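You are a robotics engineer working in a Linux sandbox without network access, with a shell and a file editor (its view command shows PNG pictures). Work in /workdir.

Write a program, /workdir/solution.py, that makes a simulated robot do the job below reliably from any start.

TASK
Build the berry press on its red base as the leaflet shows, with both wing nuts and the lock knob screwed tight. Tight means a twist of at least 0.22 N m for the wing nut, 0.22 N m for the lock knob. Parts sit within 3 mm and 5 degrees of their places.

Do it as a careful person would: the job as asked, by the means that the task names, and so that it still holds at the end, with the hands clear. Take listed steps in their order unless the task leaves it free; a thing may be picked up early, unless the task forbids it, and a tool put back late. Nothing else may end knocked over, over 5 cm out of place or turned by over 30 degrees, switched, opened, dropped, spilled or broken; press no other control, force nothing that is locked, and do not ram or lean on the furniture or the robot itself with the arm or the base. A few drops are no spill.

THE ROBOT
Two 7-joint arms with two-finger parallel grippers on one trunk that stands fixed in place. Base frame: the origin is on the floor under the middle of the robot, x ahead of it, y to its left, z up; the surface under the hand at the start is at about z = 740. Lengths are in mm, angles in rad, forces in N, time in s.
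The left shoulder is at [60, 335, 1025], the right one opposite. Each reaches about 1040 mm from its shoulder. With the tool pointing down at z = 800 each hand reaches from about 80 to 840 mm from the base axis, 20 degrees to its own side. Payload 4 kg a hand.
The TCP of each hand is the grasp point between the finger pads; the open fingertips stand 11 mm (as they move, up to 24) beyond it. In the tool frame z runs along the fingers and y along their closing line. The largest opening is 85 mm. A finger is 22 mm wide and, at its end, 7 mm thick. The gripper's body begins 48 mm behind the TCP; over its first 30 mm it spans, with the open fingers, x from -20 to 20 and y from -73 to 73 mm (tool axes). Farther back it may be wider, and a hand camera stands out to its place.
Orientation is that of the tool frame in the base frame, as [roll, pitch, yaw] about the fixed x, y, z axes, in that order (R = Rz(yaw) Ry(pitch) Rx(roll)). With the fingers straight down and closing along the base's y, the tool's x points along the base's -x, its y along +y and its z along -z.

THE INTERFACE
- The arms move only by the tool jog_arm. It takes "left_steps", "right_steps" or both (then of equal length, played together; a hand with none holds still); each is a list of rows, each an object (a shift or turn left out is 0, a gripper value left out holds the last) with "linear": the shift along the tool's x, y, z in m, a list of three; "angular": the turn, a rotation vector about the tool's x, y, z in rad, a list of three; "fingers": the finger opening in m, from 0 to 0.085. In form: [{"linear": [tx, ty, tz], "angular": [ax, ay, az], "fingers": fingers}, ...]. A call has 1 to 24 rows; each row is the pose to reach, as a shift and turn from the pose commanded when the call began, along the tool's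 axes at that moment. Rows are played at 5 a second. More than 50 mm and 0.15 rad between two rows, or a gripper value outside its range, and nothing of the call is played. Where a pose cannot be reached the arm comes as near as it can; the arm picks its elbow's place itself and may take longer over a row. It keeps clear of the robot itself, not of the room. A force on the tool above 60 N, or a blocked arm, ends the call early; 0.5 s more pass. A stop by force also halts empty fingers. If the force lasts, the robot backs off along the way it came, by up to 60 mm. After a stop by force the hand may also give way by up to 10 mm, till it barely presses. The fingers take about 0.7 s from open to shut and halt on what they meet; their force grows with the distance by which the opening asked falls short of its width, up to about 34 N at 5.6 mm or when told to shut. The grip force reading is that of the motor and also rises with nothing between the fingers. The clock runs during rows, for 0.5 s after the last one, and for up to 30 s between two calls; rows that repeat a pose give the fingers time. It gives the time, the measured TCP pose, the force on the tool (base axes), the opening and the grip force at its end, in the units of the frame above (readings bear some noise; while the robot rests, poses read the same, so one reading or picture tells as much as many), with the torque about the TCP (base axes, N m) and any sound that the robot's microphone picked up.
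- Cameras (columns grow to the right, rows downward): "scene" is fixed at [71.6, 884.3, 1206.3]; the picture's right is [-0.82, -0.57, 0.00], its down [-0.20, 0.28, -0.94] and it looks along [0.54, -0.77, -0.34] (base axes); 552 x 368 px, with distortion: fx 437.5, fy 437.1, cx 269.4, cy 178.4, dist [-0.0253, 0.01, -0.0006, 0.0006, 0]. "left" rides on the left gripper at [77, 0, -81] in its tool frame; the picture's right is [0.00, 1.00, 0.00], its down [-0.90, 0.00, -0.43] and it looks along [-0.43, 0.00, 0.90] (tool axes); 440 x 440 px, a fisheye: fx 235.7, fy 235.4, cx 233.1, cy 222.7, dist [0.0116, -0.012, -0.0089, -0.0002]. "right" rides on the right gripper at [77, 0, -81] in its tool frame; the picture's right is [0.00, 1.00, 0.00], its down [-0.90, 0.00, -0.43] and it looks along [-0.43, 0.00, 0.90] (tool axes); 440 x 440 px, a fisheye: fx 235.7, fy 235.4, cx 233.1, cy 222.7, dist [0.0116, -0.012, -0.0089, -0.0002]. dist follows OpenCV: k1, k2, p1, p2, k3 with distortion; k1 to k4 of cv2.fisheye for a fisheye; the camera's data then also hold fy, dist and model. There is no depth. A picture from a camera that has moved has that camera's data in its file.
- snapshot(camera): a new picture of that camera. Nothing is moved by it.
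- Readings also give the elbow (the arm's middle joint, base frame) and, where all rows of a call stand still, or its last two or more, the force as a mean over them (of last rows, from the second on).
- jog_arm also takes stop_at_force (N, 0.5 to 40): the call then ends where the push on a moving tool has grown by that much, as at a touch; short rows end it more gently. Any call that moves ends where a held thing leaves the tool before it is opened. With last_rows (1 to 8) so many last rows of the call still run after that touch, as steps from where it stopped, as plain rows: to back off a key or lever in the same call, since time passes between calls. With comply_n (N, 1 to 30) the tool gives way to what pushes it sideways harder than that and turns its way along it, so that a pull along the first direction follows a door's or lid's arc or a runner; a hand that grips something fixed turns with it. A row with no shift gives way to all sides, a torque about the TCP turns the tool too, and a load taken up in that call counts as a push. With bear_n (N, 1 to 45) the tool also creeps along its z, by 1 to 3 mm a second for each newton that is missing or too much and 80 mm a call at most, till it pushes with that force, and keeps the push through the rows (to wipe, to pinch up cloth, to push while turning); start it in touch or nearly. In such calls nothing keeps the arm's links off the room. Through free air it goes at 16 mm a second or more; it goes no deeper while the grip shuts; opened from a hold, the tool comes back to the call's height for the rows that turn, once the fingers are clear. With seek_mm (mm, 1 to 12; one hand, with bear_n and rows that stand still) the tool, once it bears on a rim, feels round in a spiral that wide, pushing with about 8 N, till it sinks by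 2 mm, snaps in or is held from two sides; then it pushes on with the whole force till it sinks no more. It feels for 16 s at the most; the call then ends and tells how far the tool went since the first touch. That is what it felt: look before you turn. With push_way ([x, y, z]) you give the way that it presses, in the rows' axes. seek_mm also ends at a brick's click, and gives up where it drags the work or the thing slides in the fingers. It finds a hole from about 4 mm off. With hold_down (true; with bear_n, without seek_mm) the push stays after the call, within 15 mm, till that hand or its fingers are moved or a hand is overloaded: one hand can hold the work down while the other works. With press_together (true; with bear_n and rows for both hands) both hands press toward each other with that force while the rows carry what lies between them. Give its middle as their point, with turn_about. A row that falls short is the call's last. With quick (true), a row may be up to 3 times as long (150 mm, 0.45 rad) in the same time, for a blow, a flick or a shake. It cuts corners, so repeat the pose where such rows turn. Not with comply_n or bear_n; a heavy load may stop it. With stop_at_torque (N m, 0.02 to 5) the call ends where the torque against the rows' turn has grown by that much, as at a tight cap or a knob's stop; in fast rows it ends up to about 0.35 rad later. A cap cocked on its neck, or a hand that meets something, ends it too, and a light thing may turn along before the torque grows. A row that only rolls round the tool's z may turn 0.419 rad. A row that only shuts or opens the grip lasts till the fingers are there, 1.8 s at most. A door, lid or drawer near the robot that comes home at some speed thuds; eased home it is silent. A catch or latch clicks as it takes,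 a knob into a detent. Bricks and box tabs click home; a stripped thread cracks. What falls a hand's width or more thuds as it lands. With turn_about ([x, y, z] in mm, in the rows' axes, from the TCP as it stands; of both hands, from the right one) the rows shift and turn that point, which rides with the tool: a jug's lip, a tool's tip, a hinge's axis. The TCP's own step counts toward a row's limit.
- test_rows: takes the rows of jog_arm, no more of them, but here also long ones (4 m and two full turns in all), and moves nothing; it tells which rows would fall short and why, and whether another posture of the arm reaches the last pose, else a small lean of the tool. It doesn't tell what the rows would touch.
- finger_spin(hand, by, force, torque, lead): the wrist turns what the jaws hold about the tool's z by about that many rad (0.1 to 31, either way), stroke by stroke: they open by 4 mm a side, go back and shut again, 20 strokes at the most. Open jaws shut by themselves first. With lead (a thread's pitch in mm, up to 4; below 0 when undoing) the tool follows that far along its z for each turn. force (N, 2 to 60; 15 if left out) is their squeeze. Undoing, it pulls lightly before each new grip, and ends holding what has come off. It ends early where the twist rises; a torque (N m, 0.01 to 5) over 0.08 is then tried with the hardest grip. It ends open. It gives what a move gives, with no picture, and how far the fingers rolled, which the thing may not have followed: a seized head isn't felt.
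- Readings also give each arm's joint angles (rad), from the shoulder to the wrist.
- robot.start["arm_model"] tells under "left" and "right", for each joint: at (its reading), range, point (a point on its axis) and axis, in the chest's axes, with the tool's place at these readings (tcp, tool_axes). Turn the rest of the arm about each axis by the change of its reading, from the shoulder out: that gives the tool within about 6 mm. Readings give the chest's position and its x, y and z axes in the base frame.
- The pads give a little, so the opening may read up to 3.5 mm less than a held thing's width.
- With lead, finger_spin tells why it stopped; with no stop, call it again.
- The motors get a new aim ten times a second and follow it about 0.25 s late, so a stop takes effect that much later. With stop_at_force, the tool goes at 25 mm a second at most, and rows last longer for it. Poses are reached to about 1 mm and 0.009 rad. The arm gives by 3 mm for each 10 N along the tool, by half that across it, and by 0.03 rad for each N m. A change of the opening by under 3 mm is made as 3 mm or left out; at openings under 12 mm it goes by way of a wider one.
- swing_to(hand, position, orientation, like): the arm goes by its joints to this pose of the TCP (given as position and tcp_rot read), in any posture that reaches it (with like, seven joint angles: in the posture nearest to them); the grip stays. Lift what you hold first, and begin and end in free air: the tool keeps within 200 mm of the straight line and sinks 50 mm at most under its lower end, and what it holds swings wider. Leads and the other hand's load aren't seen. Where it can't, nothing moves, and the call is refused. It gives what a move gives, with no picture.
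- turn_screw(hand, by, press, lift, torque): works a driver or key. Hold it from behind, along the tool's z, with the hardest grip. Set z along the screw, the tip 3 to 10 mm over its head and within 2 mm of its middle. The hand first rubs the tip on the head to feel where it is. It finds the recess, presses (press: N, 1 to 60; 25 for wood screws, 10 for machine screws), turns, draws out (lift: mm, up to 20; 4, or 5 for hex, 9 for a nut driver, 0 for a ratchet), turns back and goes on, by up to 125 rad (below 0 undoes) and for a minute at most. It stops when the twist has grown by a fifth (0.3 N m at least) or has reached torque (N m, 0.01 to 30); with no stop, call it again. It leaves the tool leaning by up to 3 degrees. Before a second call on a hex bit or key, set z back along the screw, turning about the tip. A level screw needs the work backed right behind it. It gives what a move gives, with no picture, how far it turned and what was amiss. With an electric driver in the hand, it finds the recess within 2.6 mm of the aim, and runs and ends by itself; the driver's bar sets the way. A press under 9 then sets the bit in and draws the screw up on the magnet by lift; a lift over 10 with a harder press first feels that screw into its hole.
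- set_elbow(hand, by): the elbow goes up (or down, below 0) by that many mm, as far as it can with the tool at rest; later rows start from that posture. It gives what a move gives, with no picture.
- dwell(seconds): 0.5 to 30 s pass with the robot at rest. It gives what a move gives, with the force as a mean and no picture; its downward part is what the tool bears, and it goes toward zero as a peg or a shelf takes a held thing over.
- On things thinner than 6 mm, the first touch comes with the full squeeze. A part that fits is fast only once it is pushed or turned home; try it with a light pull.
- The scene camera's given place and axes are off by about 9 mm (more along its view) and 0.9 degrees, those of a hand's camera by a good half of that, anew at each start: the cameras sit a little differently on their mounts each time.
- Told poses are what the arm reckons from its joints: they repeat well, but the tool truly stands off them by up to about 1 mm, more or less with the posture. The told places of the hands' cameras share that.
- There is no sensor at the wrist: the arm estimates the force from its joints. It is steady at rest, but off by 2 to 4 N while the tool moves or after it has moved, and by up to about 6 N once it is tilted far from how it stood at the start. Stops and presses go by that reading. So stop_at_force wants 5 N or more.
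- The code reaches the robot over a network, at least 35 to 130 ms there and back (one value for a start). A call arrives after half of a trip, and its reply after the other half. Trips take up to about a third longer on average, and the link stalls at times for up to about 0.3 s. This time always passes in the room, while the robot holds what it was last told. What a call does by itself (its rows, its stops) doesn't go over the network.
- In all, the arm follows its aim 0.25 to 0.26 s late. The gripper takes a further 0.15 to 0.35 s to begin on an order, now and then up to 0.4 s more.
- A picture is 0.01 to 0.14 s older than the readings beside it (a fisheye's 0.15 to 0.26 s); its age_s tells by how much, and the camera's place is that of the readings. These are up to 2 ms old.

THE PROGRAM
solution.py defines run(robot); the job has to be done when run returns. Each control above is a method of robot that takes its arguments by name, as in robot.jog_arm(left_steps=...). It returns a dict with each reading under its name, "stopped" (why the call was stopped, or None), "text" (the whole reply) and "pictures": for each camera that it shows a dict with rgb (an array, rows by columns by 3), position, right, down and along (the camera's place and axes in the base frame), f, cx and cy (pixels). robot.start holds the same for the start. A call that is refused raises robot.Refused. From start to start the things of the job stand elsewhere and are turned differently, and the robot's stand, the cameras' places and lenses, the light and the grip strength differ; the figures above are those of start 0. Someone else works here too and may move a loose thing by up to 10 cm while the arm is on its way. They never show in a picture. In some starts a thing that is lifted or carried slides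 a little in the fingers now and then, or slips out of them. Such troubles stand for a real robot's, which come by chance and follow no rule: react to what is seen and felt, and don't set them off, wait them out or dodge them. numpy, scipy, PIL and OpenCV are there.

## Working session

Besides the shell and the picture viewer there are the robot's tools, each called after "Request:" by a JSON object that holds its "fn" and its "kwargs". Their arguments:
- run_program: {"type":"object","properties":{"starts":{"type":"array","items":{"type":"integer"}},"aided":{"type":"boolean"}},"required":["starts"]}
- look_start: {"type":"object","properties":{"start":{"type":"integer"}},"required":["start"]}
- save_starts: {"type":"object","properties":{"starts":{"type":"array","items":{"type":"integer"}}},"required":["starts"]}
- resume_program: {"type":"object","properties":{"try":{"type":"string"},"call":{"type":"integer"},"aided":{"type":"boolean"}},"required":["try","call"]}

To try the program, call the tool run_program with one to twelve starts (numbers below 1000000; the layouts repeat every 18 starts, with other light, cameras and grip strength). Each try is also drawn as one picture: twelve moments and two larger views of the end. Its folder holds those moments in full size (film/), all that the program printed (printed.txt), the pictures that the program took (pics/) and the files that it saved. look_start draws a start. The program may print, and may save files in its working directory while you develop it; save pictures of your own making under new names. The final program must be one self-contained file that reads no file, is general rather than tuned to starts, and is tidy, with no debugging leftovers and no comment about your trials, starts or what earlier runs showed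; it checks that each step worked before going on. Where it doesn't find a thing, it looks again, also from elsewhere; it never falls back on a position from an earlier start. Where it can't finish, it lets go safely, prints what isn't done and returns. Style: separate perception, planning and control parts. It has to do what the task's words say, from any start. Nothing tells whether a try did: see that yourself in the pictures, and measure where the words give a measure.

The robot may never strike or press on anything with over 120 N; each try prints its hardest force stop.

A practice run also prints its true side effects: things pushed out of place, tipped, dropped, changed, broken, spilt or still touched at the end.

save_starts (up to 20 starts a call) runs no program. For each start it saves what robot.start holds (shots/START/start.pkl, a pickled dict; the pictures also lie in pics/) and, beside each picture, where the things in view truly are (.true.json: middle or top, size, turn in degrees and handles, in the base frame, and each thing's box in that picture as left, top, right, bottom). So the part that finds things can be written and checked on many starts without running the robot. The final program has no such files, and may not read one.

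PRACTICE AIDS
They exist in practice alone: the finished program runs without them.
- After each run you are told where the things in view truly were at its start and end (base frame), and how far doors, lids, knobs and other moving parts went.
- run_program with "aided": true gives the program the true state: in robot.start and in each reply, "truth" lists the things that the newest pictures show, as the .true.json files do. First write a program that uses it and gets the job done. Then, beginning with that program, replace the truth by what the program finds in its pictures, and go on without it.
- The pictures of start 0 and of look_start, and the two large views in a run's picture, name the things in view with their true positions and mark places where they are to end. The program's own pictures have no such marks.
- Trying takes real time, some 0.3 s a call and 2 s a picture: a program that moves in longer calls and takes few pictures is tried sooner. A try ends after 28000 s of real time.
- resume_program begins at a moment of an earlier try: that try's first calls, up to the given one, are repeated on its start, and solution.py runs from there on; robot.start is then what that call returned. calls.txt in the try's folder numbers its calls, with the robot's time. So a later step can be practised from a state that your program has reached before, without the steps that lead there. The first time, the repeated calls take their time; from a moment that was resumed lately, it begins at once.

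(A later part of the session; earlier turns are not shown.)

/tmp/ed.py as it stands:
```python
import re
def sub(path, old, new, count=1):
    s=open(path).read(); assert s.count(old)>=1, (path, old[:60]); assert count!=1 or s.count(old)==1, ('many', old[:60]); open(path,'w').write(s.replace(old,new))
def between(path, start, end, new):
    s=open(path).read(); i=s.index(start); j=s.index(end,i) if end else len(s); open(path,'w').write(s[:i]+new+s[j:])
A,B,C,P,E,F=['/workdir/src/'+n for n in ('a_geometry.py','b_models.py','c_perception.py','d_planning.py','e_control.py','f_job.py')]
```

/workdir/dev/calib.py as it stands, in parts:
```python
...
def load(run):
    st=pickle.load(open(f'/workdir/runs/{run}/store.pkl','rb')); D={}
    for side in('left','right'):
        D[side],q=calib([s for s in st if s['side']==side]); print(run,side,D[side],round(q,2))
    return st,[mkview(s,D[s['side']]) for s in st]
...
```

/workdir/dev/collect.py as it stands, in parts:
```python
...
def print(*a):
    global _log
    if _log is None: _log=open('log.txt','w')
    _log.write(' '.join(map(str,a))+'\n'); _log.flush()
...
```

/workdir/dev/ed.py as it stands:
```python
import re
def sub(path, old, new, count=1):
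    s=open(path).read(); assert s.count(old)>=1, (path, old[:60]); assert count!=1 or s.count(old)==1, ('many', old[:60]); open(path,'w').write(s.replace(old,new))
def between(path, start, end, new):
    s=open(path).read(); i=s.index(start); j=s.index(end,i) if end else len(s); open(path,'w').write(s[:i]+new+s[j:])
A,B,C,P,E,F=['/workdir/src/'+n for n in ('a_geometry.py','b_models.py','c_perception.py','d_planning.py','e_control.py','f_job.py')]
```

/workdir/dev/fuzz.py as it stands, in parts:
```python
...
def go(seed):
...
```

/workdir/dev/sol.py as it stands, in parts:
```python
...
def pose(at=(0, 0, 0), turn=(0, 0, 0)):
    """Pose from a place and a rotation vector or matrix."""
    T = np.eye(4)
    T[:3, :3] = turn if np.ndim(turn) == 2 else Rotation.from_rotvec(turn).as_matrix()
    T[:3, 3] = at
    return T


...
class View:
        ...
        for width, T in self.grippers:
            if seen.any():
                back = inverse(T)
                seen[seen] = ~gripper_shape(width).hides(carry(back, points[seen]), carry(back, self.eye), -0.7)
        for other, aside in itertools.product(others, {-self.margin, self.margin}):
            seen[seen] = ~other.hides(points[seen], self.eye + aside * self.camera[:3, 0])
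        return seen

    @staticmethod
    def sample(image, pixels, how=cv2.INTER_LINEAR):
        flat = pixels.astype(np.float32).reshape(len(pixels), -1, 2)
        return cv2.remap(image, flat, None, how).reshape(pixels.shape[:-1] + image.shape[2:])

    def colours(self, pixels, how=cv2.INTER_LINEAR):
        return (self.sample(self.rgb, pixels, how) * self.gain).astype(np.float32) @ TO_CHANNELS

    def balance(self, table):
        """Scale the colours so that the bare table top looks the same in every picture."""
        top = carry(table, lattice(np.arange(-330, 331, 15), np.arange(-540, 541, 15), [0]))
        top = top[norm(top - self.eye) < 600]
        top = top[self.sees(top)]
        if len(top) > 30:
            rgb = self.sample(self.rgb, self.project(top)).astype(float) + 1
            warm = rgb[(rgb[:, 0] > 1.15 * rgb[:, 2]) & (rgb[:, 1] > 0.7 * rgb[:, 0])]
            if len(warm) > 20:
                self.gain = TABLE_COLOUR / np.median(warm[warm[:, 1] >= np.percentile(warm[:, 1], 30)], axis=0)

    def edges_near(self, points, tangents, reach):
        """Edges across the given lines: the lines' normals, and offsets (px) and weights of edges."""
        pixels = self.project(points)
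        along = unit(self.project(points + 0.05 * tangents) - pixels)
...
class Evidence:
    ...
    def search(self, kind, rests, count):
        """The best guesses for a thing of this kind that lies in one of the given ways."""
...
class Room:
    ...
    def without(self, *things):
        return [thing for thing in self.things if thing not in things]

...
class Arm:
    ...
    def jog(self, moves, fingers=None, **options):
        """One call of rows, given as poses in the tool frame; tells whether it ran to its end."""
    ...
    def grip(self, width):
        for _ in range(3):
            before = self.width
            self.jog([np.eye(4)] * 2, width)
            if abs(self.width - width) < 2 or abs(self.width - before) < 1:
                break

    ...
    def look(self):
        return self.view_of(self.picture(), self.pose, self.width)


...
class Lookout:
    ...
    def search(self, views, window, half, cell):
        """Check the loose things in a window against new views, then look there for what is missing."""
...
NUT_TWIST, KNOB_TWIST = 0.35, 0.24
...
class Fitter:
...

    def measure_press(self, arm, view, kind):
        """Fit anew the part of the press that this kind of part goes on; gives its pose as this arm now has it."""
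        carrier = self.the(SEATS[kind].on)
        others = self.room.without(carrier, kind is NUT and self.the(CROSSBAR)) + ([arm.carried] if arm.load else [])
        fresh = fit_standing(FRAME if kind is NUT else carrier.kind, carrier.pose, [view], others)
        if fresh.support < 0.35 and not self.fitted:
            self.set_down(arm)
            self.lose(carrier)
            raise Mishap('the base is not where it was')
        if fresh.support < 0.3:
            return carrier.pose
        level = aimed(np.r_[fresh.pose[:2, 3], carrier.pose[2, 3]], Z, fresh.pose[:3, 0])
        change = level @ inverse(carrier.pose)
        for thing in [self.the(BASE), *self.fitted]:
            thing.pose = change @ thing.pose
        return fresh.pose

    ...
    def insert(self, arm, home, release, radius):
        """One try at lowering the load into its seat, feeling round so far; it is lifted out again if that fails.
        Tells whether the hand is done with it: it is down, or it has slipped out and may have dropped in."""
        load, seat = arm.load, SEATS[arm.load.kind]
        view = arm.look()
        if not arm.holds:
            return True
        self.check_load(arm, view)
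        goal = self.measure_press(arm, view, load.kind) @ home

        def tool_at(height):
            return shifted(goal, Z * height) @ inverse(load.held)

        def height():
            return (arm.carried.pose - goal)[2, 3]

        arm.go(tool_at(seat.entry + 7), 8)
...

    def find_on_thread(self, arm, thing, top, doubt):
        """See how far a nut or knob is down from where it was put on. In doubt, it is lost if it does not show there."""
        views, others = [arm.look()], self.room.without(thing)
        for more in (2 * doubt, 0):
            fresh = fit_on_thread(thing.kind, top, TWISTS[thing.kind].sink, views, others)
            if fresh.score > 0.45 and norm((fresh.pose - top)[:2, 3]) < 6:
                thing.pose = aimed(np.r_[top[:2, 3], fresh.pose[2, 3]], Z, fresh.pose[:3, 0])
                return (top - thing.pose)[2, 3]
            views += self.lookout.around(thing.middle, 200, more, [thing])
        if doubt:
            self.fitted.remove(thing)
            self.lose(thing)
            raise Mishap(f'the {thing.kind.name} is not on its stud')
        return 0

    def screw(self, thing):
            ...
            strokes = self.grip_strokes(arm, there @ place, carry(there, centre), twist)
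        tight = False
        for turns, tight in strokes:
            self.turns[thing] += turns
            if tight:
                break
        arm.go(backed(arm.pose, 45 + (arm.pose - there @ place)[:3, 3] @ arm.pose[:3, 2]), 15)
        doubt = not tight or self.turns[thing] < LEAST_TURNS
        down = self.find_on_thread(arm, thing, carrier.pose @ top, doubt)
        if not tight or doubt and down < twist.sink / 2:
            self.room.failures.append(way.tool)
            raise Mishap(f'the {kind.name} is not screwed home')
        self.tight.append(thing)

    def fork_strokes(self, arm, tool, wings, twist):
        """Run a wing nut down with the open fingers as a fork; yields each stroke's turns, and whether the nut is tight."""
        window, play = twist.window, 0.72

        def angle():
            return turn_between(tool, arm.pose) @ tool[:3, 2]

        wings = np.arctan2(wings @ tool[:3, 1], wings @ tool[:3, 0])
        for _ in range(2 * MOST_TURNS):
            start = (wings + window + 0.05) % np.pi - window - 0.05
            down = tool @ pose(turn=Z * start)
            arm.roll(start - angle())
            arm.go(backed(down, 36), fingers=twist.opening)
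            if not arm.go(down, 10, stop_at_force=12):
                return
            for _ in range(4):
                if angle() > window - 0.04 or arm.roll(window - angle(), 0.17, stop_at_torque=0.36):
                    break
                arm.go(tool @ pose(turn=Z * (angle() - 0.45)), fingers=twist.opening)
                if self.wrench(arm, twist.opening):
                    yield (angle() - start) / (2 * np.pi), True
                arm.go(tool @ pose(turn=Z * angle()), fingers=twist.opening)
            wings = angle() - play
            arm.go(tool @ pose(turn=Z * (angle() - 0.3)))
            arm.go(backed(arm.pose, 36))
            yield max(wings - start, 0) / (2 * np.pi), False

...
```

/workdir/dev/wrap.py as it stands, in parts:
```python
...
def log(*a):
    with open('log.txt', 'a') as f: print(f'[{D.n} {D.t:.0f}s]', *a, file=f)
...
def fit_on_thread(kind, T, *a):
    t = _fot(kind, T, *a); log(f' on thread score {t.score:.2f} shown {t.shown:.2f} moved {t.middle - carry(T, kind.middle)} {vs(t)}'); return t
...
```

```bash
cd /workdir/runs; awk '$1>=718 && $1<=784' 017_start3036/calls.log | cut -c1-170 | sed -e 's/jog_arm//' -e 's/  */ /g'; grep TWIST 017_start3036/log.txt
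```

```text
718 1173.4 l 1 p[ 792.9 135.3 1012.7] F[-1. -1.4 -1. ] M[0.33, -0.04, 0.01] w25.1/0.1 q7 -1.477 
719 1175.6 {'stop_at_force': 12} l 4 p[804. 128.9 978.1] F[-1.2 -0.7 0.2] M[0.25, 0.13, -0.03] w25.1/0.1 q7 -1.471 
720 1180.8 {'stop_at_torque': 0.36} l 23 p[804.7 128.8 978.9] F[-0.2 -0.1 -1.1] M[0.12, 0.13, 0.0] w25.1/0.7 q7 2.306 
721 1182.0 l 3 p[805. 129.9 977.9] F[-0.9 -0.4 -0.8] M[0.17, -0.02, -0.08] w25.1/0.1 q7 2.011 
722 1182.8 l 1 p[ 792.6 135.4 1010.1] F[ 0.4 0.7 -2.4] M[0.02, 0.04, 0.02] w25.1/0.0 q7 2.007 
723 1187.1 l 10 p[ 793.1 135.3 1011.5] F[-0.8 0. -0.7] M[0.24, -0.02, -0.09] w25.1/0.0 q7 -1.47 
724 1187.9 l 1 p[ 792.3 135.1 1012.1] F[-0.8 0.3 -1.1] M[0.12, -0.09, 0.06] w25.1/0.1 q7 -1.47 
725 1190.1 {'stop_at_force': 12} l 4 p[805.3 128.5 978.1] F[ 0.1 -0.3 -0.7] M[0.07, 0.15, 0.05] w25.1/0.0 q7 -1.471 
726 1194.8 {'stop_at_torque': 0.36} l 23 p[805. 129.3 978.9] F[ 0.7 1.4 -0.2] M[0.02, 0.1, 0.08] w24.5/4.1 q7 1.682 stopped in row 21 (left hand): the torque gr
727 1195.7 l 4 p[805.2 129.5 978.4] F[-1.5 0.3 0.9] M[0.04, -0.01, 0.01] w25.1/0.0 q7 1.545 stopped in row 2 (left hand): the held thing left the tool; the com
728 1197.3 l 2 p[802.6 132.5 978.5] F[-7.4 2.3 2.6] M[0.11, 0.41, 0.53] w17.1/38.9 q7 1.525 
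729 1198.3 l 2 p[802.5 132.6 978.6] F[-8.3 2.6 3.2] M[0.04, 0.46, 0.55] w16.7/38.7 q7 1.524 
730 1199.5 l 2 p[798.4 132. 981.3] F[-16.9 3.8 5.1] M[0.13, 0.51, 0.03] w6.5/37.5 q7 1.604 
731 1200.5 l 2 p[798.6 130.6 981.4] F[-16.9 3.1 4.9] M[0.34, 0.58, -0.13] w5.9/36.7 q7 1.674 
732 1202.0 l 2 p[804.2 128. 983.9] F[-0.3 0.2 -0.5] M[-0.01, 0.11, -0.07] w0.0/29.9 q7 1.751 stopped in row 2 (left hand): the held thing left the tool; the co
733 1203.0 l 2 p[804.1 128.1 983.9] F[-0.4 -0.7 0.2] M[0.12, 0.08, -0.07] w0.0/30.0 q7 1.82 
734 1204.0 l 2 p[804. 127.7 983.2] F[ 0.4 -0.7 -0.3] M[0.19, 0.21, -0.13] w0.0/30.0 q7 1.885 
735 1205.0 l 2 p[804.4 128. 983.3] F[-0.4 0.5 -1. ] M[0.03, 0.23, -0.07] w0.0/29.8 q7 1.95 
736 1205.9 l 2 p[804.3 128.2 983.6] F[ 0.1 -0.2 -1.6] M[0.23, 0.23, -0.12] w0.0/29.8 q7 2.012 
737 1206.9 l 2 p[804.5 128.3 984. ] F[-0.3 -0.5 -0.4] M[0.11, 0.18, -0.09] w0.0/29.6 q7 2.082 
738 1207.9 l 2 p[804.4 127.6 983.5] F[-0.7 -1.3 -1.6] M[0.21, -0.04, -0.06] w0.0/29.6 q7 2.152 
739 1208.9 l 2 p[804.6 127.9 983.7] F[-0.2 -1.2 -1. ] M[0.06, 0.02, -0.04] w0.0/29.1 q7 2.222 
740 1209.9 l 2 p[804.6 128.8 983.8] F[-0.9 -0.3 -0.1] M[0.29, -0.1, -0.08] w0.0/29.7 q7 2.29 
741 1210.9 l 2 p[803.9 127.4 983.8] F[-0.5 -1. -0.3] M[0.08, 0.08, -0.14] w0.0/30.2 q7 2.349 
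742 1213.1 l 2 p[805.4 125.8 986.5] F[ 0.9 -2.9 3.2] M[0.12, -0.11, -0.19] w31.6/0.1 q7 2.353 
743 1214.0 l 2 p[805.7 125.8 985.7] F[ 2.6 -3. 1.6] M[0.14, 0.04, -0.3] w36.0/0.0 q7 2.354 
744 1215.0 l 2 p[805.7 125.8 985.6] F[ 2.5 -2.9 1.6] M[0.14, 0.02, -0.28] w36.0/0.2 q7 2.354 
745 1217.2 l 1 p[806.8 121.7 988. ] F[ 2.2 -1.1 1.7] M[-0.09, 0.28, -0.24] w26.4/0.1 q7 2.356 stopped in row 1 (left hand): the held thing left the tool; the co
746 1218.9 l 3 p[806.6 125. 987.1] F[ 5.8 -6.6 8.1] M[-0.12, -0.1, -0.04] w23.2/4.0 q7 2.068 
747 1220.4 l 1 p[ 792. 136.6 1010.8] F[ 0. -0.7 0.1] M[0.16, 0.31, -0.12] w25.1/0.1 q7 2.063 
748 1224.5 l 10 p[ 792.7 136.1 1010.6] F[-0.1 -0.4 -0.7] M[0.13, 0.1, -0.15] w25.1/0.1 q7 -1.412 
749 1225.3 l 1 p[ 792.3 135.1 1012.5] F[-0.1 0.2 0. ] M[0.08, 0.23, -0.06] w25.1/0.0 q7 -1.405 
750 1227.5 {'stop_at_force': 12} l 4 p[804.8 129.4 978.6] F[-1.3 -0.2 -0.8] M[0.22, -0.05, -0.12] w25.1/0.0 q7 -1.395 
751 1228.6 {'stop_at_torque': 0.36} l 23 p[804. 132. 977.7] F[-1.9 2.2 -1.6] M[-0.11, 0.24, 0.22] w25.1/10.5 q7 -1.274 stopped in row 3 (left hand): the torque
752 1229.6 l 4 p[805.6 129.1 978.7] F[-1.4 0.9 -0.7] M[-0.02, -0.1, -0.25] w24.8/0.2 q7 -1.599 stopped in row 3 (left hand): the held thing left the tool; the c
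753 1230.8 l 2 p[802.8 130.2 979.3] F[-7.4 2.8 1.1] M[-0.29, 0.3, 0.3] w16.1/38.4 q7 -1.616 
754 1231.8 l 2 p[802.8 130.2 979.3] F[-7.4 2.8 1.1] M[-0.27, 0.32, 0.3] w16.1/38.5 q7 -1.614 
755 1232.8 l 2 p[802.8 131.2 979.7] F[-6.3 2.6 0.8] M[-0.08, 0.39, 0.43] w16.4/39.1 q7 -1.548 
756 1233.7 l 2 p[799.3 133.4 981. ] F[-16.7 6.6 2.7] M[0.32, 0.5, -0.12] w7.1/38.4 q7 -1.477 
757 1234.7 l 2 p[799.5 132.6 981.1] F[-17.9 4.3 3.1] M[0.47, 0.45, 0.03] w6.5/38.1 q7 -1.401 
758 1235.7 l 2 p[799.6 131.6 981.4] F[-17.9 4.4 3.5] M[-0.02, 0.29, 0.02] w5.9/36.6 q7 -1.333 
759 1237.2 l 2 p[804.3 127.9 984.1] F[-0.6 -0.5 -1.1] M[0.12, 0.06, 0.01] w0.0/30.8 q7 -1.25 stopped in row 2 (left hand): the held thing left the tool; the comm
760 1238.1 l 2 p[804.6 128.1 984. ] F[-1.5 -0.5 -0.9] M[0.05, -0.04, -0.04] w0.0/31.2 q7 -1.189 
761 1239.2 l 2 p[804.7 128.2 983.7] F[-0.8 0.9 -1.2] M[0.0, 0.08, -0.23] w0.0/31.3 q7 -1.119 
762 1240.1 l 2 p[804.6 128.4 984.1] F[-0.1 -0.4 -1.2] M[0.09, 0.01, -0.03] w0.0/31.1 q7 -1.045 
763 1241.4 l 2 p[804.4 128.2 983.9] F[-0.6 -0.4 -1. ] M[0.28, 0.14, -0.11] w0.0/31.1 q7 -0.976 
764 1242.4 l 2 p[804.1 128.5 983.3] F[-1.3 -0.5 -1.2] M[0.15, -0.07, -0.07] w0.0/31.1 q7 -0.913 
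765 1243.3 l 2 p[804.1 128.1 983.5] F[-0.4 -1. -0.9] M[0.07, 0.14, -0.16] w0.0/31.2 q7 -0.843 
766 1244.3 l 2 p[804.8 128.8 983.7] F[ 0.2 -0.4 -0.9] M[0.18, 0.2, -0.03] w0.0/31.3 q7 -0.777 
767 1246.4 l 2 p[803.8 126.4 986.2] F[-1.8 -1.5 2. ] M[0.16, -0.01, 0.06] w32.5/0.0 q7 -0.773 
768 1247.7 l 1 p[801.8 128.2 982.3] F[-10.5 -2.4 6.4] M[0.17, 0.11, 0.08] w24.5/0.0 q7 -0.768 
769 1253.3 {'stop_at_torque': 0.36} l 19 p[798.9 125.7 976.4] F[-14.5 -3.4 2.2] M[0.11, 0.33, 0.11] w23.6/4.7 q7 2.279 
770 1255.1 l 3 p[800. 131.2 978.9] F[-11.3 0.4 4.2] M[0.3, 0.33, 0.07] w17.1/3.8 q7 1.986 stopped in row 3 (left hand): the held thing left the tool; the co
771 1256.1 l 1 p[ 791.8 136.1 1011.4] F[-0.2 0.4 -0.5] M[0.03, 0.18, -0.18] w25.1/0.1 q7 1.984 stopped in row 1 (left hand): the held thing left the tool; the 
772 1260.3 l 10 p[ 791.8 136.3 1010.8] F[-0.3 0.4 -1.9] M[0.01, -0.04, -0.07] w25.1/0.1 q7 -1.491 
773 1261.1 l 1 p[ 792.8 134.9 1012.9] F[-1. -0.4 -1.4] M[0.02, -0.06, -0.09] w25.1/0.1 q7 -1.482 
774 1263.2 {'stop_at_force': 12} l 4 p[804.6 128.7 978.4] F[-1.2 0.3 -1.1] M[-0.08, 0.02, -0.03] w25.1/0.0 q7 -1.482 
775 1264.5 {'stop_at_torque': 0.36} l 23 p[804.9 135.8 976.9] F[-0.6 5. 0.6] M[0.15, 0.7, 0.14] w23.9/10.8 q7 -1.112 stopped in row 4 (left hand): the torque g
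776 1265.7 l 4 p[804.7 124.3 980.3] F[ 0.1 -0.3 -0.7] M[0.13, 0.11, -0.09] w25.7/0.1 q7 -1.482 stopped in row 4 (left hand): the held thing left the tool; the co
777 1267.2 l 2 p[804.6 124.7 980.7] F[ 1.9 -1.2 2.9] M[0.01, 0.57, 0.27] w20.5/38.5 q7 -1.513 
778 1268.2 l 2 p[804.6 124.7 980.7] F[ 1.8 -1.1 2.8] M[-0.02, 0.57, 0.26] w20.1/38.6 q7 -1.513 
779 1269.2 l 2 p[804.7 125.1 980.9] F[ 0.3 -1.1 4.2] M[-0.06, 0.51, 0.77] w21.1/38.8 q7 -1.449 
780 1270.2 l 2 p[804.9 125.6 981. ] F[ 1.8 -1. 3.5] M[-0.09, 0.49, 0.71] w22.3/38.7 q7 -1.384 
781 1271.2 l 2 p[805.1 126.5 981.1] F[ 3. -0.5 4.1] M[0.16, 0.39, 0.74] w23.2/38.7 q7 -1.319 
782 1273.4 l 2 p[803.4 124.9 980. ] F[-4.1 -3.2 0.6] M[0.4, 0.11, -0.03] w35.3/0.1 q7 -1.316 
783 1274.7 l 3 p[ 790.6 131.1 1020.6] F[-1. -0.1 -0.6] M[0.18, 0.01, -0.15] w34.1/0.0 q7 -1.286 
784 1275.8 dwell {'seconds': 0.5} 
[645 998s] TWIST ('left', 21, array([ 0.2,  1. ,  0. ,  0.6, -0.1,  1.2,  0.2]))
[817 1323s] TWIST ('left', 0, array([ 0.4,  0.7, -0. ,  1.1, -0. ,  1.4,  0. ]))
[969 1609s] TWIST ('left', 15, array([ 0.3,  0.7, -0. ,  0.9, -0. ,  1.3,  0.1]))
```

```bash
cd /workdir/runs; for d in 017_start3034 018_start3052 014_start3007 014_start3015 017_start3027 017_start3037; do n=$(grep "WRENCH False" $d/log.txt | head -1 | sed -E 's/\[([0-9]+) .*/\1/'); c=$(grep "WRENCH False" $d/log.txt | head -1 | sed -E 's/.*calls ([0-9]+).*/\1/'); echo "== $d $n"; grep WRENCH $d/log.txt | cut -c1-110; awk -v a=$((n-c-1)) -v b=$((n+2)) '$1>=a && $1<=b' $d/calls.log | sed -E 's/^([0-9]+) [0-9.]+ jog_arm +(\{[^}]*\})? *[lr] ([0-9]+) p\[[^]]*\] F\[([^]]*)\] M\[[^,]*,[^,]*, ([^]]*)\] w([^ ]*) q7 ([^ ]*) ?(.{0,14}).*/\3:M\5 w\6 q\7 \8/' | tr '\n' ';'; echo; done
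```

```text
== 017_start3034 888
[784 1220s]  WRENCH True calls 8 est-true [-0.2 -0.1  8. ] tilt 0/0 yaw -65/93
[888 1411s]  WRENCH False calls 15 est-true [-0.9  0.4  4. ] tilt 0/0 yaw -178/175
[928 1495s]  WRENCH True calls 7 est-true [-0.9  0.4  8. ] tilt 0/0 yaw -178/-28
23:M0.06 w25.7/0.1 q-0.284 stopped in row;4:M0.05 w25.7/0.0 q0.026 ;2:M0.0 w18.4/20.1 q0.026 ;2:M-0.02 w18.4/20.6 q0.024 ;2:M-0.04 w17.6/19.2 q-0.021 ;2:M-0.08 w17.6/20.3 q-0.068 ;2:M0.03 w17.6/19.9 q-0.117 ;2:M0.09 w17.6/19.8 q-0.162 ;2:M0.05 w17.6/19.3 q-0.211 ;2:M0.03 w17.6/20.3 q-0.269 ;2:M0.0 w17.6/19.5 q-0.311 ;2:M0.03 w17.6/19.8 q-0.361 ;2:M0.1 w17.6/19.7 q-0.408 ;2:M0.25 w17.6/20.2 q-0.459 ;2:M0.17 w17.6/19.7 q-0.511 ;2:M0.1 w17.6/20.1 q-0.555 ;2:M0.05 w34.0/0.1 q-0.553 ;1:M0.06 w24.8/0.0 q-0.56 ;11:M0.17 w25.7/1.0 q-2.166 ;
== 018_start3052 794
[726 1150s]  WRENCH True calls 9 est-true [ 1.  -0.7  8. ] tilt 0/0 yaw -65/85
[794 1250s]  WRENCH False calls 15 est-true [1.1 0.3 0. ] tilt 0/0 yaw -178/1
[868 1408s]  WRENCH True calls 5 est-true [1.1 0.3 0. ] tilt 0/0 yaw -178/1
23:M0.07 w25.5/0.0 q0.775 stopped in row;4:M0.0 w25.5/0.1 q1.101 ;2:M0.06 w18.7/23.3 q1.101 ;2:M0.07 w18.7/22.3 q1.101 ;2:M-0.03 w18.7/23.2 q1.052 ;2:M0.11 w18.7/22.8 q1.004 ;2:M0.11 w18.7/22.6 q0.958 ;2:M0.08 w18.7/22.4 q0.908 ;2:M0.04 w18.7/23.2 q0.862 ;2:M-0.08 w18.7/22.6 q0.799 ;2:M-0.08 w18.7/22.8 q0.75 ;2:M-0.05 w18.7/23.1 q0.702 ;2:M-0.02 w18.7/22.3 q0.653 ;2:M-0.01 w18.7/22.9 q0.606 ;2:M-0.03 w18.7/23.2 q0.557 ;2:M-0.02 w18.7/22.8 q0.51 ;2:M-0.03 w34.0/0.1 q0.503 ;1:M0.09 w24.8/0.0 q0.499 ;18:M0.08 w25.2/0.8 q-2.126 ;
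== 014_start3007 620
[620 997s]  WRENCH False calls 15 est-true [-0.1 -0.2  4. ] tilt 0/0 yaw -22/161
[667 1100s]  WRENCH True calls 8 est-true [-0.1 -0.2  8. ] tilt 0/0 yaw -22/127
[791 1355s]  WRENCH True calls 7 est-true [-0.4  0.6  8. ] tilt 0/0 yaw 0/144
23:M-0.1 w24.8/0.2 q0.058 stopped in row;4:M-0.38 w24.8/0.1 q-0.374 ;2:M-0.3 w19.6/42.9 q-0.375 ;2:M-0.28 w19.6/43.1 q-0.375 ;2:M0.04 w19.6/42.3 q-0.316 ;2:M-0.24 w19.6/42.7 q-0.241 ;2:M-0.13 w19.3/43.4 q-0.169 ;2:M-0.14 w19.3/42.7 q-0.108 ;2:M-0.3 w18.7/42.7 q-0.038 ;2:M-0.05 w18.7/42.5 q0.024 ;2:M-0.28 w18.4/42.4 q0.094 ;2:M-0.26 w18.4/42.8 q0.161 ;2:M-0.13 w18.0/42.6 q0.234 ;2:M-0.25 w18.0/43.0 q0.312 ;2:M-0.23 w18.0/42.9 q0.38 ;2:M-0.22 w18.0/43.0 q0.442 ;2:M-0.27 w34.0/0.2 q0.438 ;1:M-0.29 w24.8/0.0 q0.438 ;10:M-0.2 w25.2/0.9 q2.021 ;
== 014_start3015 696
[696 1118s]  WRENCH False calls 15 est-true [ 0.3 -1.6  8. ] tilt 0/0 yaw -22/142
[708 1132s]  WRENCH True calls 9 est-true [ 0.3 -1.6  8. ] tilt 0/0 yaw -22/116
[835 1382s]  WRENCH True calls 9 est-true [-0.5  0.5  8. ] tilt 0/0 yaw -157/-15
23:M-0.09 w33.3/0.1 q1.283 stopped in row;4:M-0.04 w26.1/0.1 q0.852 ;2:M0.01 w18.8/27.9 q0.853 ;2:M-0.02 w18.8/28.6 q0.853 ;2:M-0.18 w0.0/21.7 q0.915 stopped in row;2:M-0.03 w0.0/21.4 q0.986 ;2:M-0.09 w0.0/21.3 q1.049 ;2:M-0.2 w0.0/21.6 q1.107 ;2:M-0.07 w0.0/21.6 q1.18 ;2:M-0.08 w0.0/21.4 q1.244 ;2:M-0.07 w0.0/21.3 q1.318 ;2:M-0.13 w0.0/21.5 q1.381 ;2:M-0.01 w0.0/20.9 q1.445 ;2:M-0.11 w0.0/21.1 q1.518 ;2:M-0.15 w0.0/22.1 q1.592 ;2:M-0.03 w0.0/21.5 q1.662 ;2:M-0.15 w34.0/0.0 q1.665 ;1:M-0.15 w28.1/0.7 q1.658 ;4:M-0.02 w32.7/2.5 q1.772 stopped in row;
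== 017_start3027 839
[716 1178s]  WRENCH True calls 7 est-true [-1.8 -0.1  8. ] tilt 0/0 yaw -113/38
[839 1424s]  WRENCH False calls 10 est-true [-0.1 -1.   8. ] tilt 0/0 yaw -90/76
[852 1442s]  WRENCH True calls 5 est-true [-0.1 -1.   8. ] tilt 0/0 yaw -90/61
23:M0.15 w27.5/0.1 q1.962 stopped in row;4:M0.18 w24.8/0.0 q1.546 ;2:M0.03 w18.7/30.8 q1.546 ;2:M-0.02 w18.7/30.6 q1.546 ;2:M0.04 w18.4/30.8 q1.614 ;2:M0.02 w18.0/30.5 q1.676 ;2:M0.23 w17.6/30.8 q1.73 ;2:M0.18 w18.0/31.0 q1.791 ;2:M0.56 w18.0/30.8 q1.852 ;2:M0.32 w18.4/30.7 q1.922 ;2:M0.63 w18.7/30.8 q1.977 ;2:M0.3 w34.4/0.1 q1.991 ;1:M0.18 w24.5/0.1 q1.99 ;3:M0.11 w24.5/0.1 q1.726 ;
== 017_start3037 837
[714 1130s]  WRENCH True calls 7 est-true [ 0.1 -0.1  8. ] tilt 0/0 yaw -112/40
[837 1377s]  WRENCH False calls 7 est-true [-0.2  0.3  8. ] tilt 0/0 yaw -90/75
[846 1388s]  WRENCH True calls 6 est-true [-0.2  0.3  8. ] tilt 0/0 yaw -90/67
23:M0.07 w24.9/0.0 q-0.682 stopped in row;4:M-0.11 w24.9/0.1 q-1.115 ;2:M-0.14 w18.3/32.5 q-1.114 ;2:M-0.14 w18.3/32.6 q-1.114 ;2:M-0.03 w18.0/32.3 q-1.042 ;2:M0.34 w17.7/32.4 q-0.991 ;2:M0.37 w18.0/32.3 q-0.927 ;2:M0.5 w18.3/33.1 q-0.855 ;2:M0.19 w33.9/0.2 q-0.859 ;1:M-0.06 w25.2/0.1 q-0.848 ;19:M0.25 w22.8/6.4 q-0.613 stopped in row;
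```

```bash
cd /workdir; python3 - <<'E'
import sys; sys.path.insert(0,'dev')
from ed import *
between(F,"    @staticmethod\n    def wrench","    @staticmethod\n    def grip_strokes",'''    @staticmethod
    def wrench(arm, opening):
        """Turn against a wing nut's wings in small steps; tells whether it is tight. Its twist is the torque that goes
        when the fingers open. An upright hand pinches the hub for this; a leaning one would slip off it."""
        arm.grip(0 if arm.pose[2, 2] < -0.975 else opening)
        moments, width = [arm.moment[2]], arm.width
        for _ in range(12):
            arm.jog([pose(turn=Z * 0.07)] * 2)
            moments.append(arm.moment[2])
            if moments[-1] - np.median(moments[:3]) > 1.7 * NUT_TWIST or abs(arm.width - width) > 3:
                break
        arm.grip(opening + 9)
        return max(moments[-2:]) - arm.moment[2] > NUT_TWIST

''')
sub(F,'''                arm.go(tool @ pose(turn=Z * (angle() - 0.45)), fingers=twist.opening)
''','''                clear = tool @ pose(turn=Z * (angle() - 0.45))
                arm.go(clear, fingers=twist.opening) or arm.go(clear)
''')
sub(F,'''    def measure_press(self, arm, view, kind):''','''    def measure_press(self, arm, views, kind):''')
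sub(F,"carrier.pose, [view], others)\n        if fresh.support < 0.35","carrier.pose, views, others)\n        if fresh.support < 0.35")
sub(F,"goal = self.measure_press(arm, view, load.kind) @ home","goal = self.measure_press(arm, [view], load.kind) @ home")
sub(F,'''        view = arm.look()
        there = self.measure_press(arm, view, kind)
        if twist.fork:
            wings = fit_on_thread(kind, there @ top, twist.sink, [view], self.room.without(thing)).pose[:3, 0]''','''        views = [arm.look()]
        there = self.measure_press(arm, views, kind)
        if twist.fork:
            wings = fit_on_thread(kind, there @ top, twist.sink, views, self.room.without(thing)).pose[:3, 0]''')
sub(F,"down = self.find_on_thread(arm, thing, carrier.pose @ top, doubt)","down = self.find_on_thread(arm, thing, top, doubt)")
sub(F,'''    def find_on_thread(self, arm, thing, top, doubt):
        """See how far a nut or knob is down from where it was put on. In doubt, it is lost if it does not show there."""
        views, others = [arm.look()], self.room.without(thing)
        for more in (2 * doubt, 0):
            fresh =''','''    def find_on_thread(self, arm, thing, seat, doubt):
        """See how far a nut or knob is down from its seat on the press. In doubt, it is lost if it does not show there."""
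        views, others = [arm.look()], self.room.without(thing)
        for more in (2 * doubt, 0):
            top = self.measure_press(arm, views, thing.kind) @ seat
            fresh =''')
E
grep -n "measure_press\|find_on_thread" src/*.py dev/dry.py dev/wrap.py dev/fuzz.py
```

```text
src/f_job.py:144:    def measure_press(self, arm, views, kind):
src/f_job.py:194:        goal = self.measure_press(arm, [view], load.kind) @ home
src/f_job.py:232:    def find_on_thread(self, arm, thing, seat, doubt):
src/f_job.py:236:            top = self.measure_press(arm, views, thing.kind) @ seat
src/f_job.py:262:        there = self.measure_press(arm, views, kind)
src/f_job.py:275:        down = self.find_on_thread(arm, thing, top, doubt)
dev/dry.py:34:Job.find_on_thread=lambda *a:8
dev/dry.py:35:Job.measure_press=lambda s,arm,view,kind:s.the(SEATS[kind].on).pose
dev/wrap.py:93:before(Job, 'find_on_thread', lambda s, arm, t, top, doubt: f' turns {s.turns[t]:.1f}' + ' DOUBT' * int(doubt))
```

```bash
cd /workdir/runs; python3 - <<'E'
import glob,re,collections,numpy as np
S=collections.defaultdict(list)
for f in sorted(glob.glob('01[478]_*/log.txt')):
    kind=None
    for l in open(f):
        m=re.search(r'FETCH (.*) at',l)
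        if m: kind=m.group(1)
        m=re.search(r'\[(\d+) .*in hand support ([\d.]+) shown ([\d.]+)',l)
        if m: S[kind].append((float(m.group(2)),float(m.group(3)),f[:13],int(m.group(1))))
for k,v in S.items():
    v.sort(); a=np.array([x[0] for x in v]); print(k,len(v),np.percentile(a,[1,5,25,50]).round(2),[x for x in v if x[0]<0.42][:14])
E
grep -h "FETCH crossbar" 01[678]_*/log.txt | cut -c1-150 | awk '{print}' | grep -v "w 10" ; grep -l "FETCH crossbar.*w [12][46]" 01*/log.txt
```

```text
stave 1405 [0.47 0.55 0.65 0.7 ] [(0.38, 0.85, '017_start3039', 344), (0.38, 0.86, '018_start3059', 121), (0.41, 0.86, '018_start3059', 306), (0.41, 0.87, '017_start3037', 418)]
hoop 96 [0.6  0.66 0.73 0.76] []
sleeve 106 [0.54 0.56 0.66 0.72] []
plunger 96 [0.47 0.5  0.55 0.6 ] []
crossbar 101 [0.38 0.47 0.65 0.68] [(0.37, 0.77, '018_start3070', 552), (0.38, 0.78, '018_start3052', 580)]
wing nut 205 [0.59 0.61 0.67 0.72] []
handle 99 [0.54 0.57 0.61 0.65] []
lock knob 120 [0.48 0.55 0.57 0.62] []
[635 1275s] FETCH crossbar at [ 703.3 -420.1  755. ] right tilt 0 w 14 cost 4.8 direct True slide [0. 0. 0.]
[446 753s] FETCH crossbar at [ 125.5 -778.1  755. ] right tilt 30 w 14 cost 3.7 direct True slide [0. 0. 0.]
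[467 780s] FETCH crossbar at [ 124.5 -777.7  755. ] right tilt 30 w 14 cost 3.4 direct True slide [0. 0. 0.]
[489 818s] FETCH crossbar at [ 124.5 -777.7  755. ] right tilt 0 w 14 cost 4.9 direct True slide [0. 0. 0.]
[517 858s] FETCH crossbar at [ 240.3 -753.4  755. ] right tilt 30 w 14 cost 3.1 direct True slide [0. 0. 0.]
[538 890s] FETCH crossbar at [ 240.4 -753.5  755. ] right tilt 30 w 14 cost 3.7 direct True slide [0. 0. 0.]
[559 922s] FETCH crossbar at [ 240.9 -753.1  755. ] right tilt 0 w 14 cost 4.9 direct True slide [0. 0. 0.]
[434 774s] FETCH crossbar at [ 404.8 -418.6  755. ] right tilt 0 w 14 cost 5.2 direct True slide [0. 0. 0.]
[558 846s] FETCH crossbar at [ 384.1 -270.3  755. ] left tilt 15 w 14 cost 4.4 direct True moves 2 [0. 0. 3.]
[581 887s] FETCH crossbar at [ 383.7 -272.   755. ] left tilt 15 w 14 cost 3.8 direct True moves 2 [0. 0. 3.]
[602 919s] FETCH crossbar at [ 383.6 -272.3  755. ] left tilt 15 w 14 cost 6.8 direct True moves 2 [0. 0. 3.]
[624 958s] FETCH crossbar at [ 383.7 -272.5  755. ] left tilt 15 w 14 cost 6.8 direct True moves 2 [0. 0. 3.]
[645 991s] FETCH crossbar at [ 383.6 -272.9  755. ] left tilt 0 w 14 cost 9.0 direct True moves 2 [0. 0. 3.]
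[667 1028s] FETCH crossbar at [ 383.4 -272.5  755. ] left tilt 0 w 14 cost 9.1 direct True moves 2 [0. 0. 3.]
[688 1061s] FETCH crossbar at [ 382.8 -272.3  755. ] left tilt 15 w 14 cost 11.8 direct True moves 2 [0. 0. 3.]
[710 1099s] FETCH crossbar at [ 382.9 -272.6  755. ] left tilt 15 w 14 cost 11.8 direct True moves 2 [0. 0. 3.]
[731 1132s] FETCH crossbar at [ 382.6 -272.   755. ] left tilt 0 w 14 cost 13.9 direct True moves 2 [0. 0. 3.]
[753 1170s] FETCH crossbar at [ 382.5 -272.1  755. ] left tilt 0 w 14 cost 14.1 direct True moves 2 [0. 0. 3.]
[774 1202s] FETCH crossbar at [ 382.4 -272.   755. ] left tilt 15 w 14 cost 16.8 direct True moves 2 [0. 0. 3.]
[795 1235s] FETCH crossbar at [ 382.5 -272.4  755. ] left tilt 15 w 14 cost 16.8 direct True moves 2 [0. 0. 3.]
[1607 2941s] FETCH crossbar at [ 596.9 -619.8  756.4] right tilt 16 w 14 cost 4.0 direct True moves 2 [0. 0. 3.]
[523 772s] FETCH crossbar at [ 124.6 -777.2  755. ] right tilt 15 w 14 cost 3.8 direct True moves 2 [0. 0. 3.]
[545 804s] FETCH crossbar at [ 124.7 -777.8  755. ] right tilt 15 w 14 cost 4.0 direct True moves 2 [0. 0. 3.]
[567 837s] FETCH crossbar at [ 125.8 -777.7  755. ] right tilt 15 w 14 cost 6.8 direct True moves 2 [0. 0. 3.]
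[589 871s] FETCH crossbar at [ 124.3 -777.9  755. ] right tilt 15 w 14 cost 7.0 direct True moves 2 [0. 0. 3.]
[610 902s] FETCH crossbar at [ 124.4 -777.9  755. ] right tilt 0 w 14 cost 8.8 direct True moves 2 [0. 0. 3.]
[631 932s] FETCH crossbar at [ 123.6 -777.8  755. ] right tilt 0 w 14 cost 9.0 direct True moves 2 [0. 0. 3.]
[566 851s] FETCH crossbar at [ 125.  -778.7  755. ] right tilt 10 w 24 cost 4.3 direct True moves 2 [0. 0. 3.]
[558 895s] FETCH crossbar at [ 384.1 -271.5  755. ] left tilt 10 w 24 cost 4.8 direct True moves 2 [0. 0. 3.]
[538 812s] FETCH crossbar at [ 124.9 -778.1  755. ] right tilt 10 w 24 cost 4.3 direct True moves 2 [0. 0. 3.]
[542 827s] FETCH crossbar at [ 383.5 -270.7  755. ] left tilt 10 w 24 cost 4.8 direct True moves 2 [0. 0. 3.]
[565 864s] FETCH crossbar at [ 383.2 -271.4  755. ] left tilt 10 w 24 cost 4.2 direct True moves 2 [0. 0. 3.]
010_start1000/log.txt
014_start3016/log.txt
016_start2006/log.txt
016_start2008/log.txt
016_start2009/log.txt
017_start3020/log.txt
017_start3034/log.txt
018_start3052/log.txt
018_start3056/log.txt
018_start3070/log.txt
018_start3074/log.txt
```

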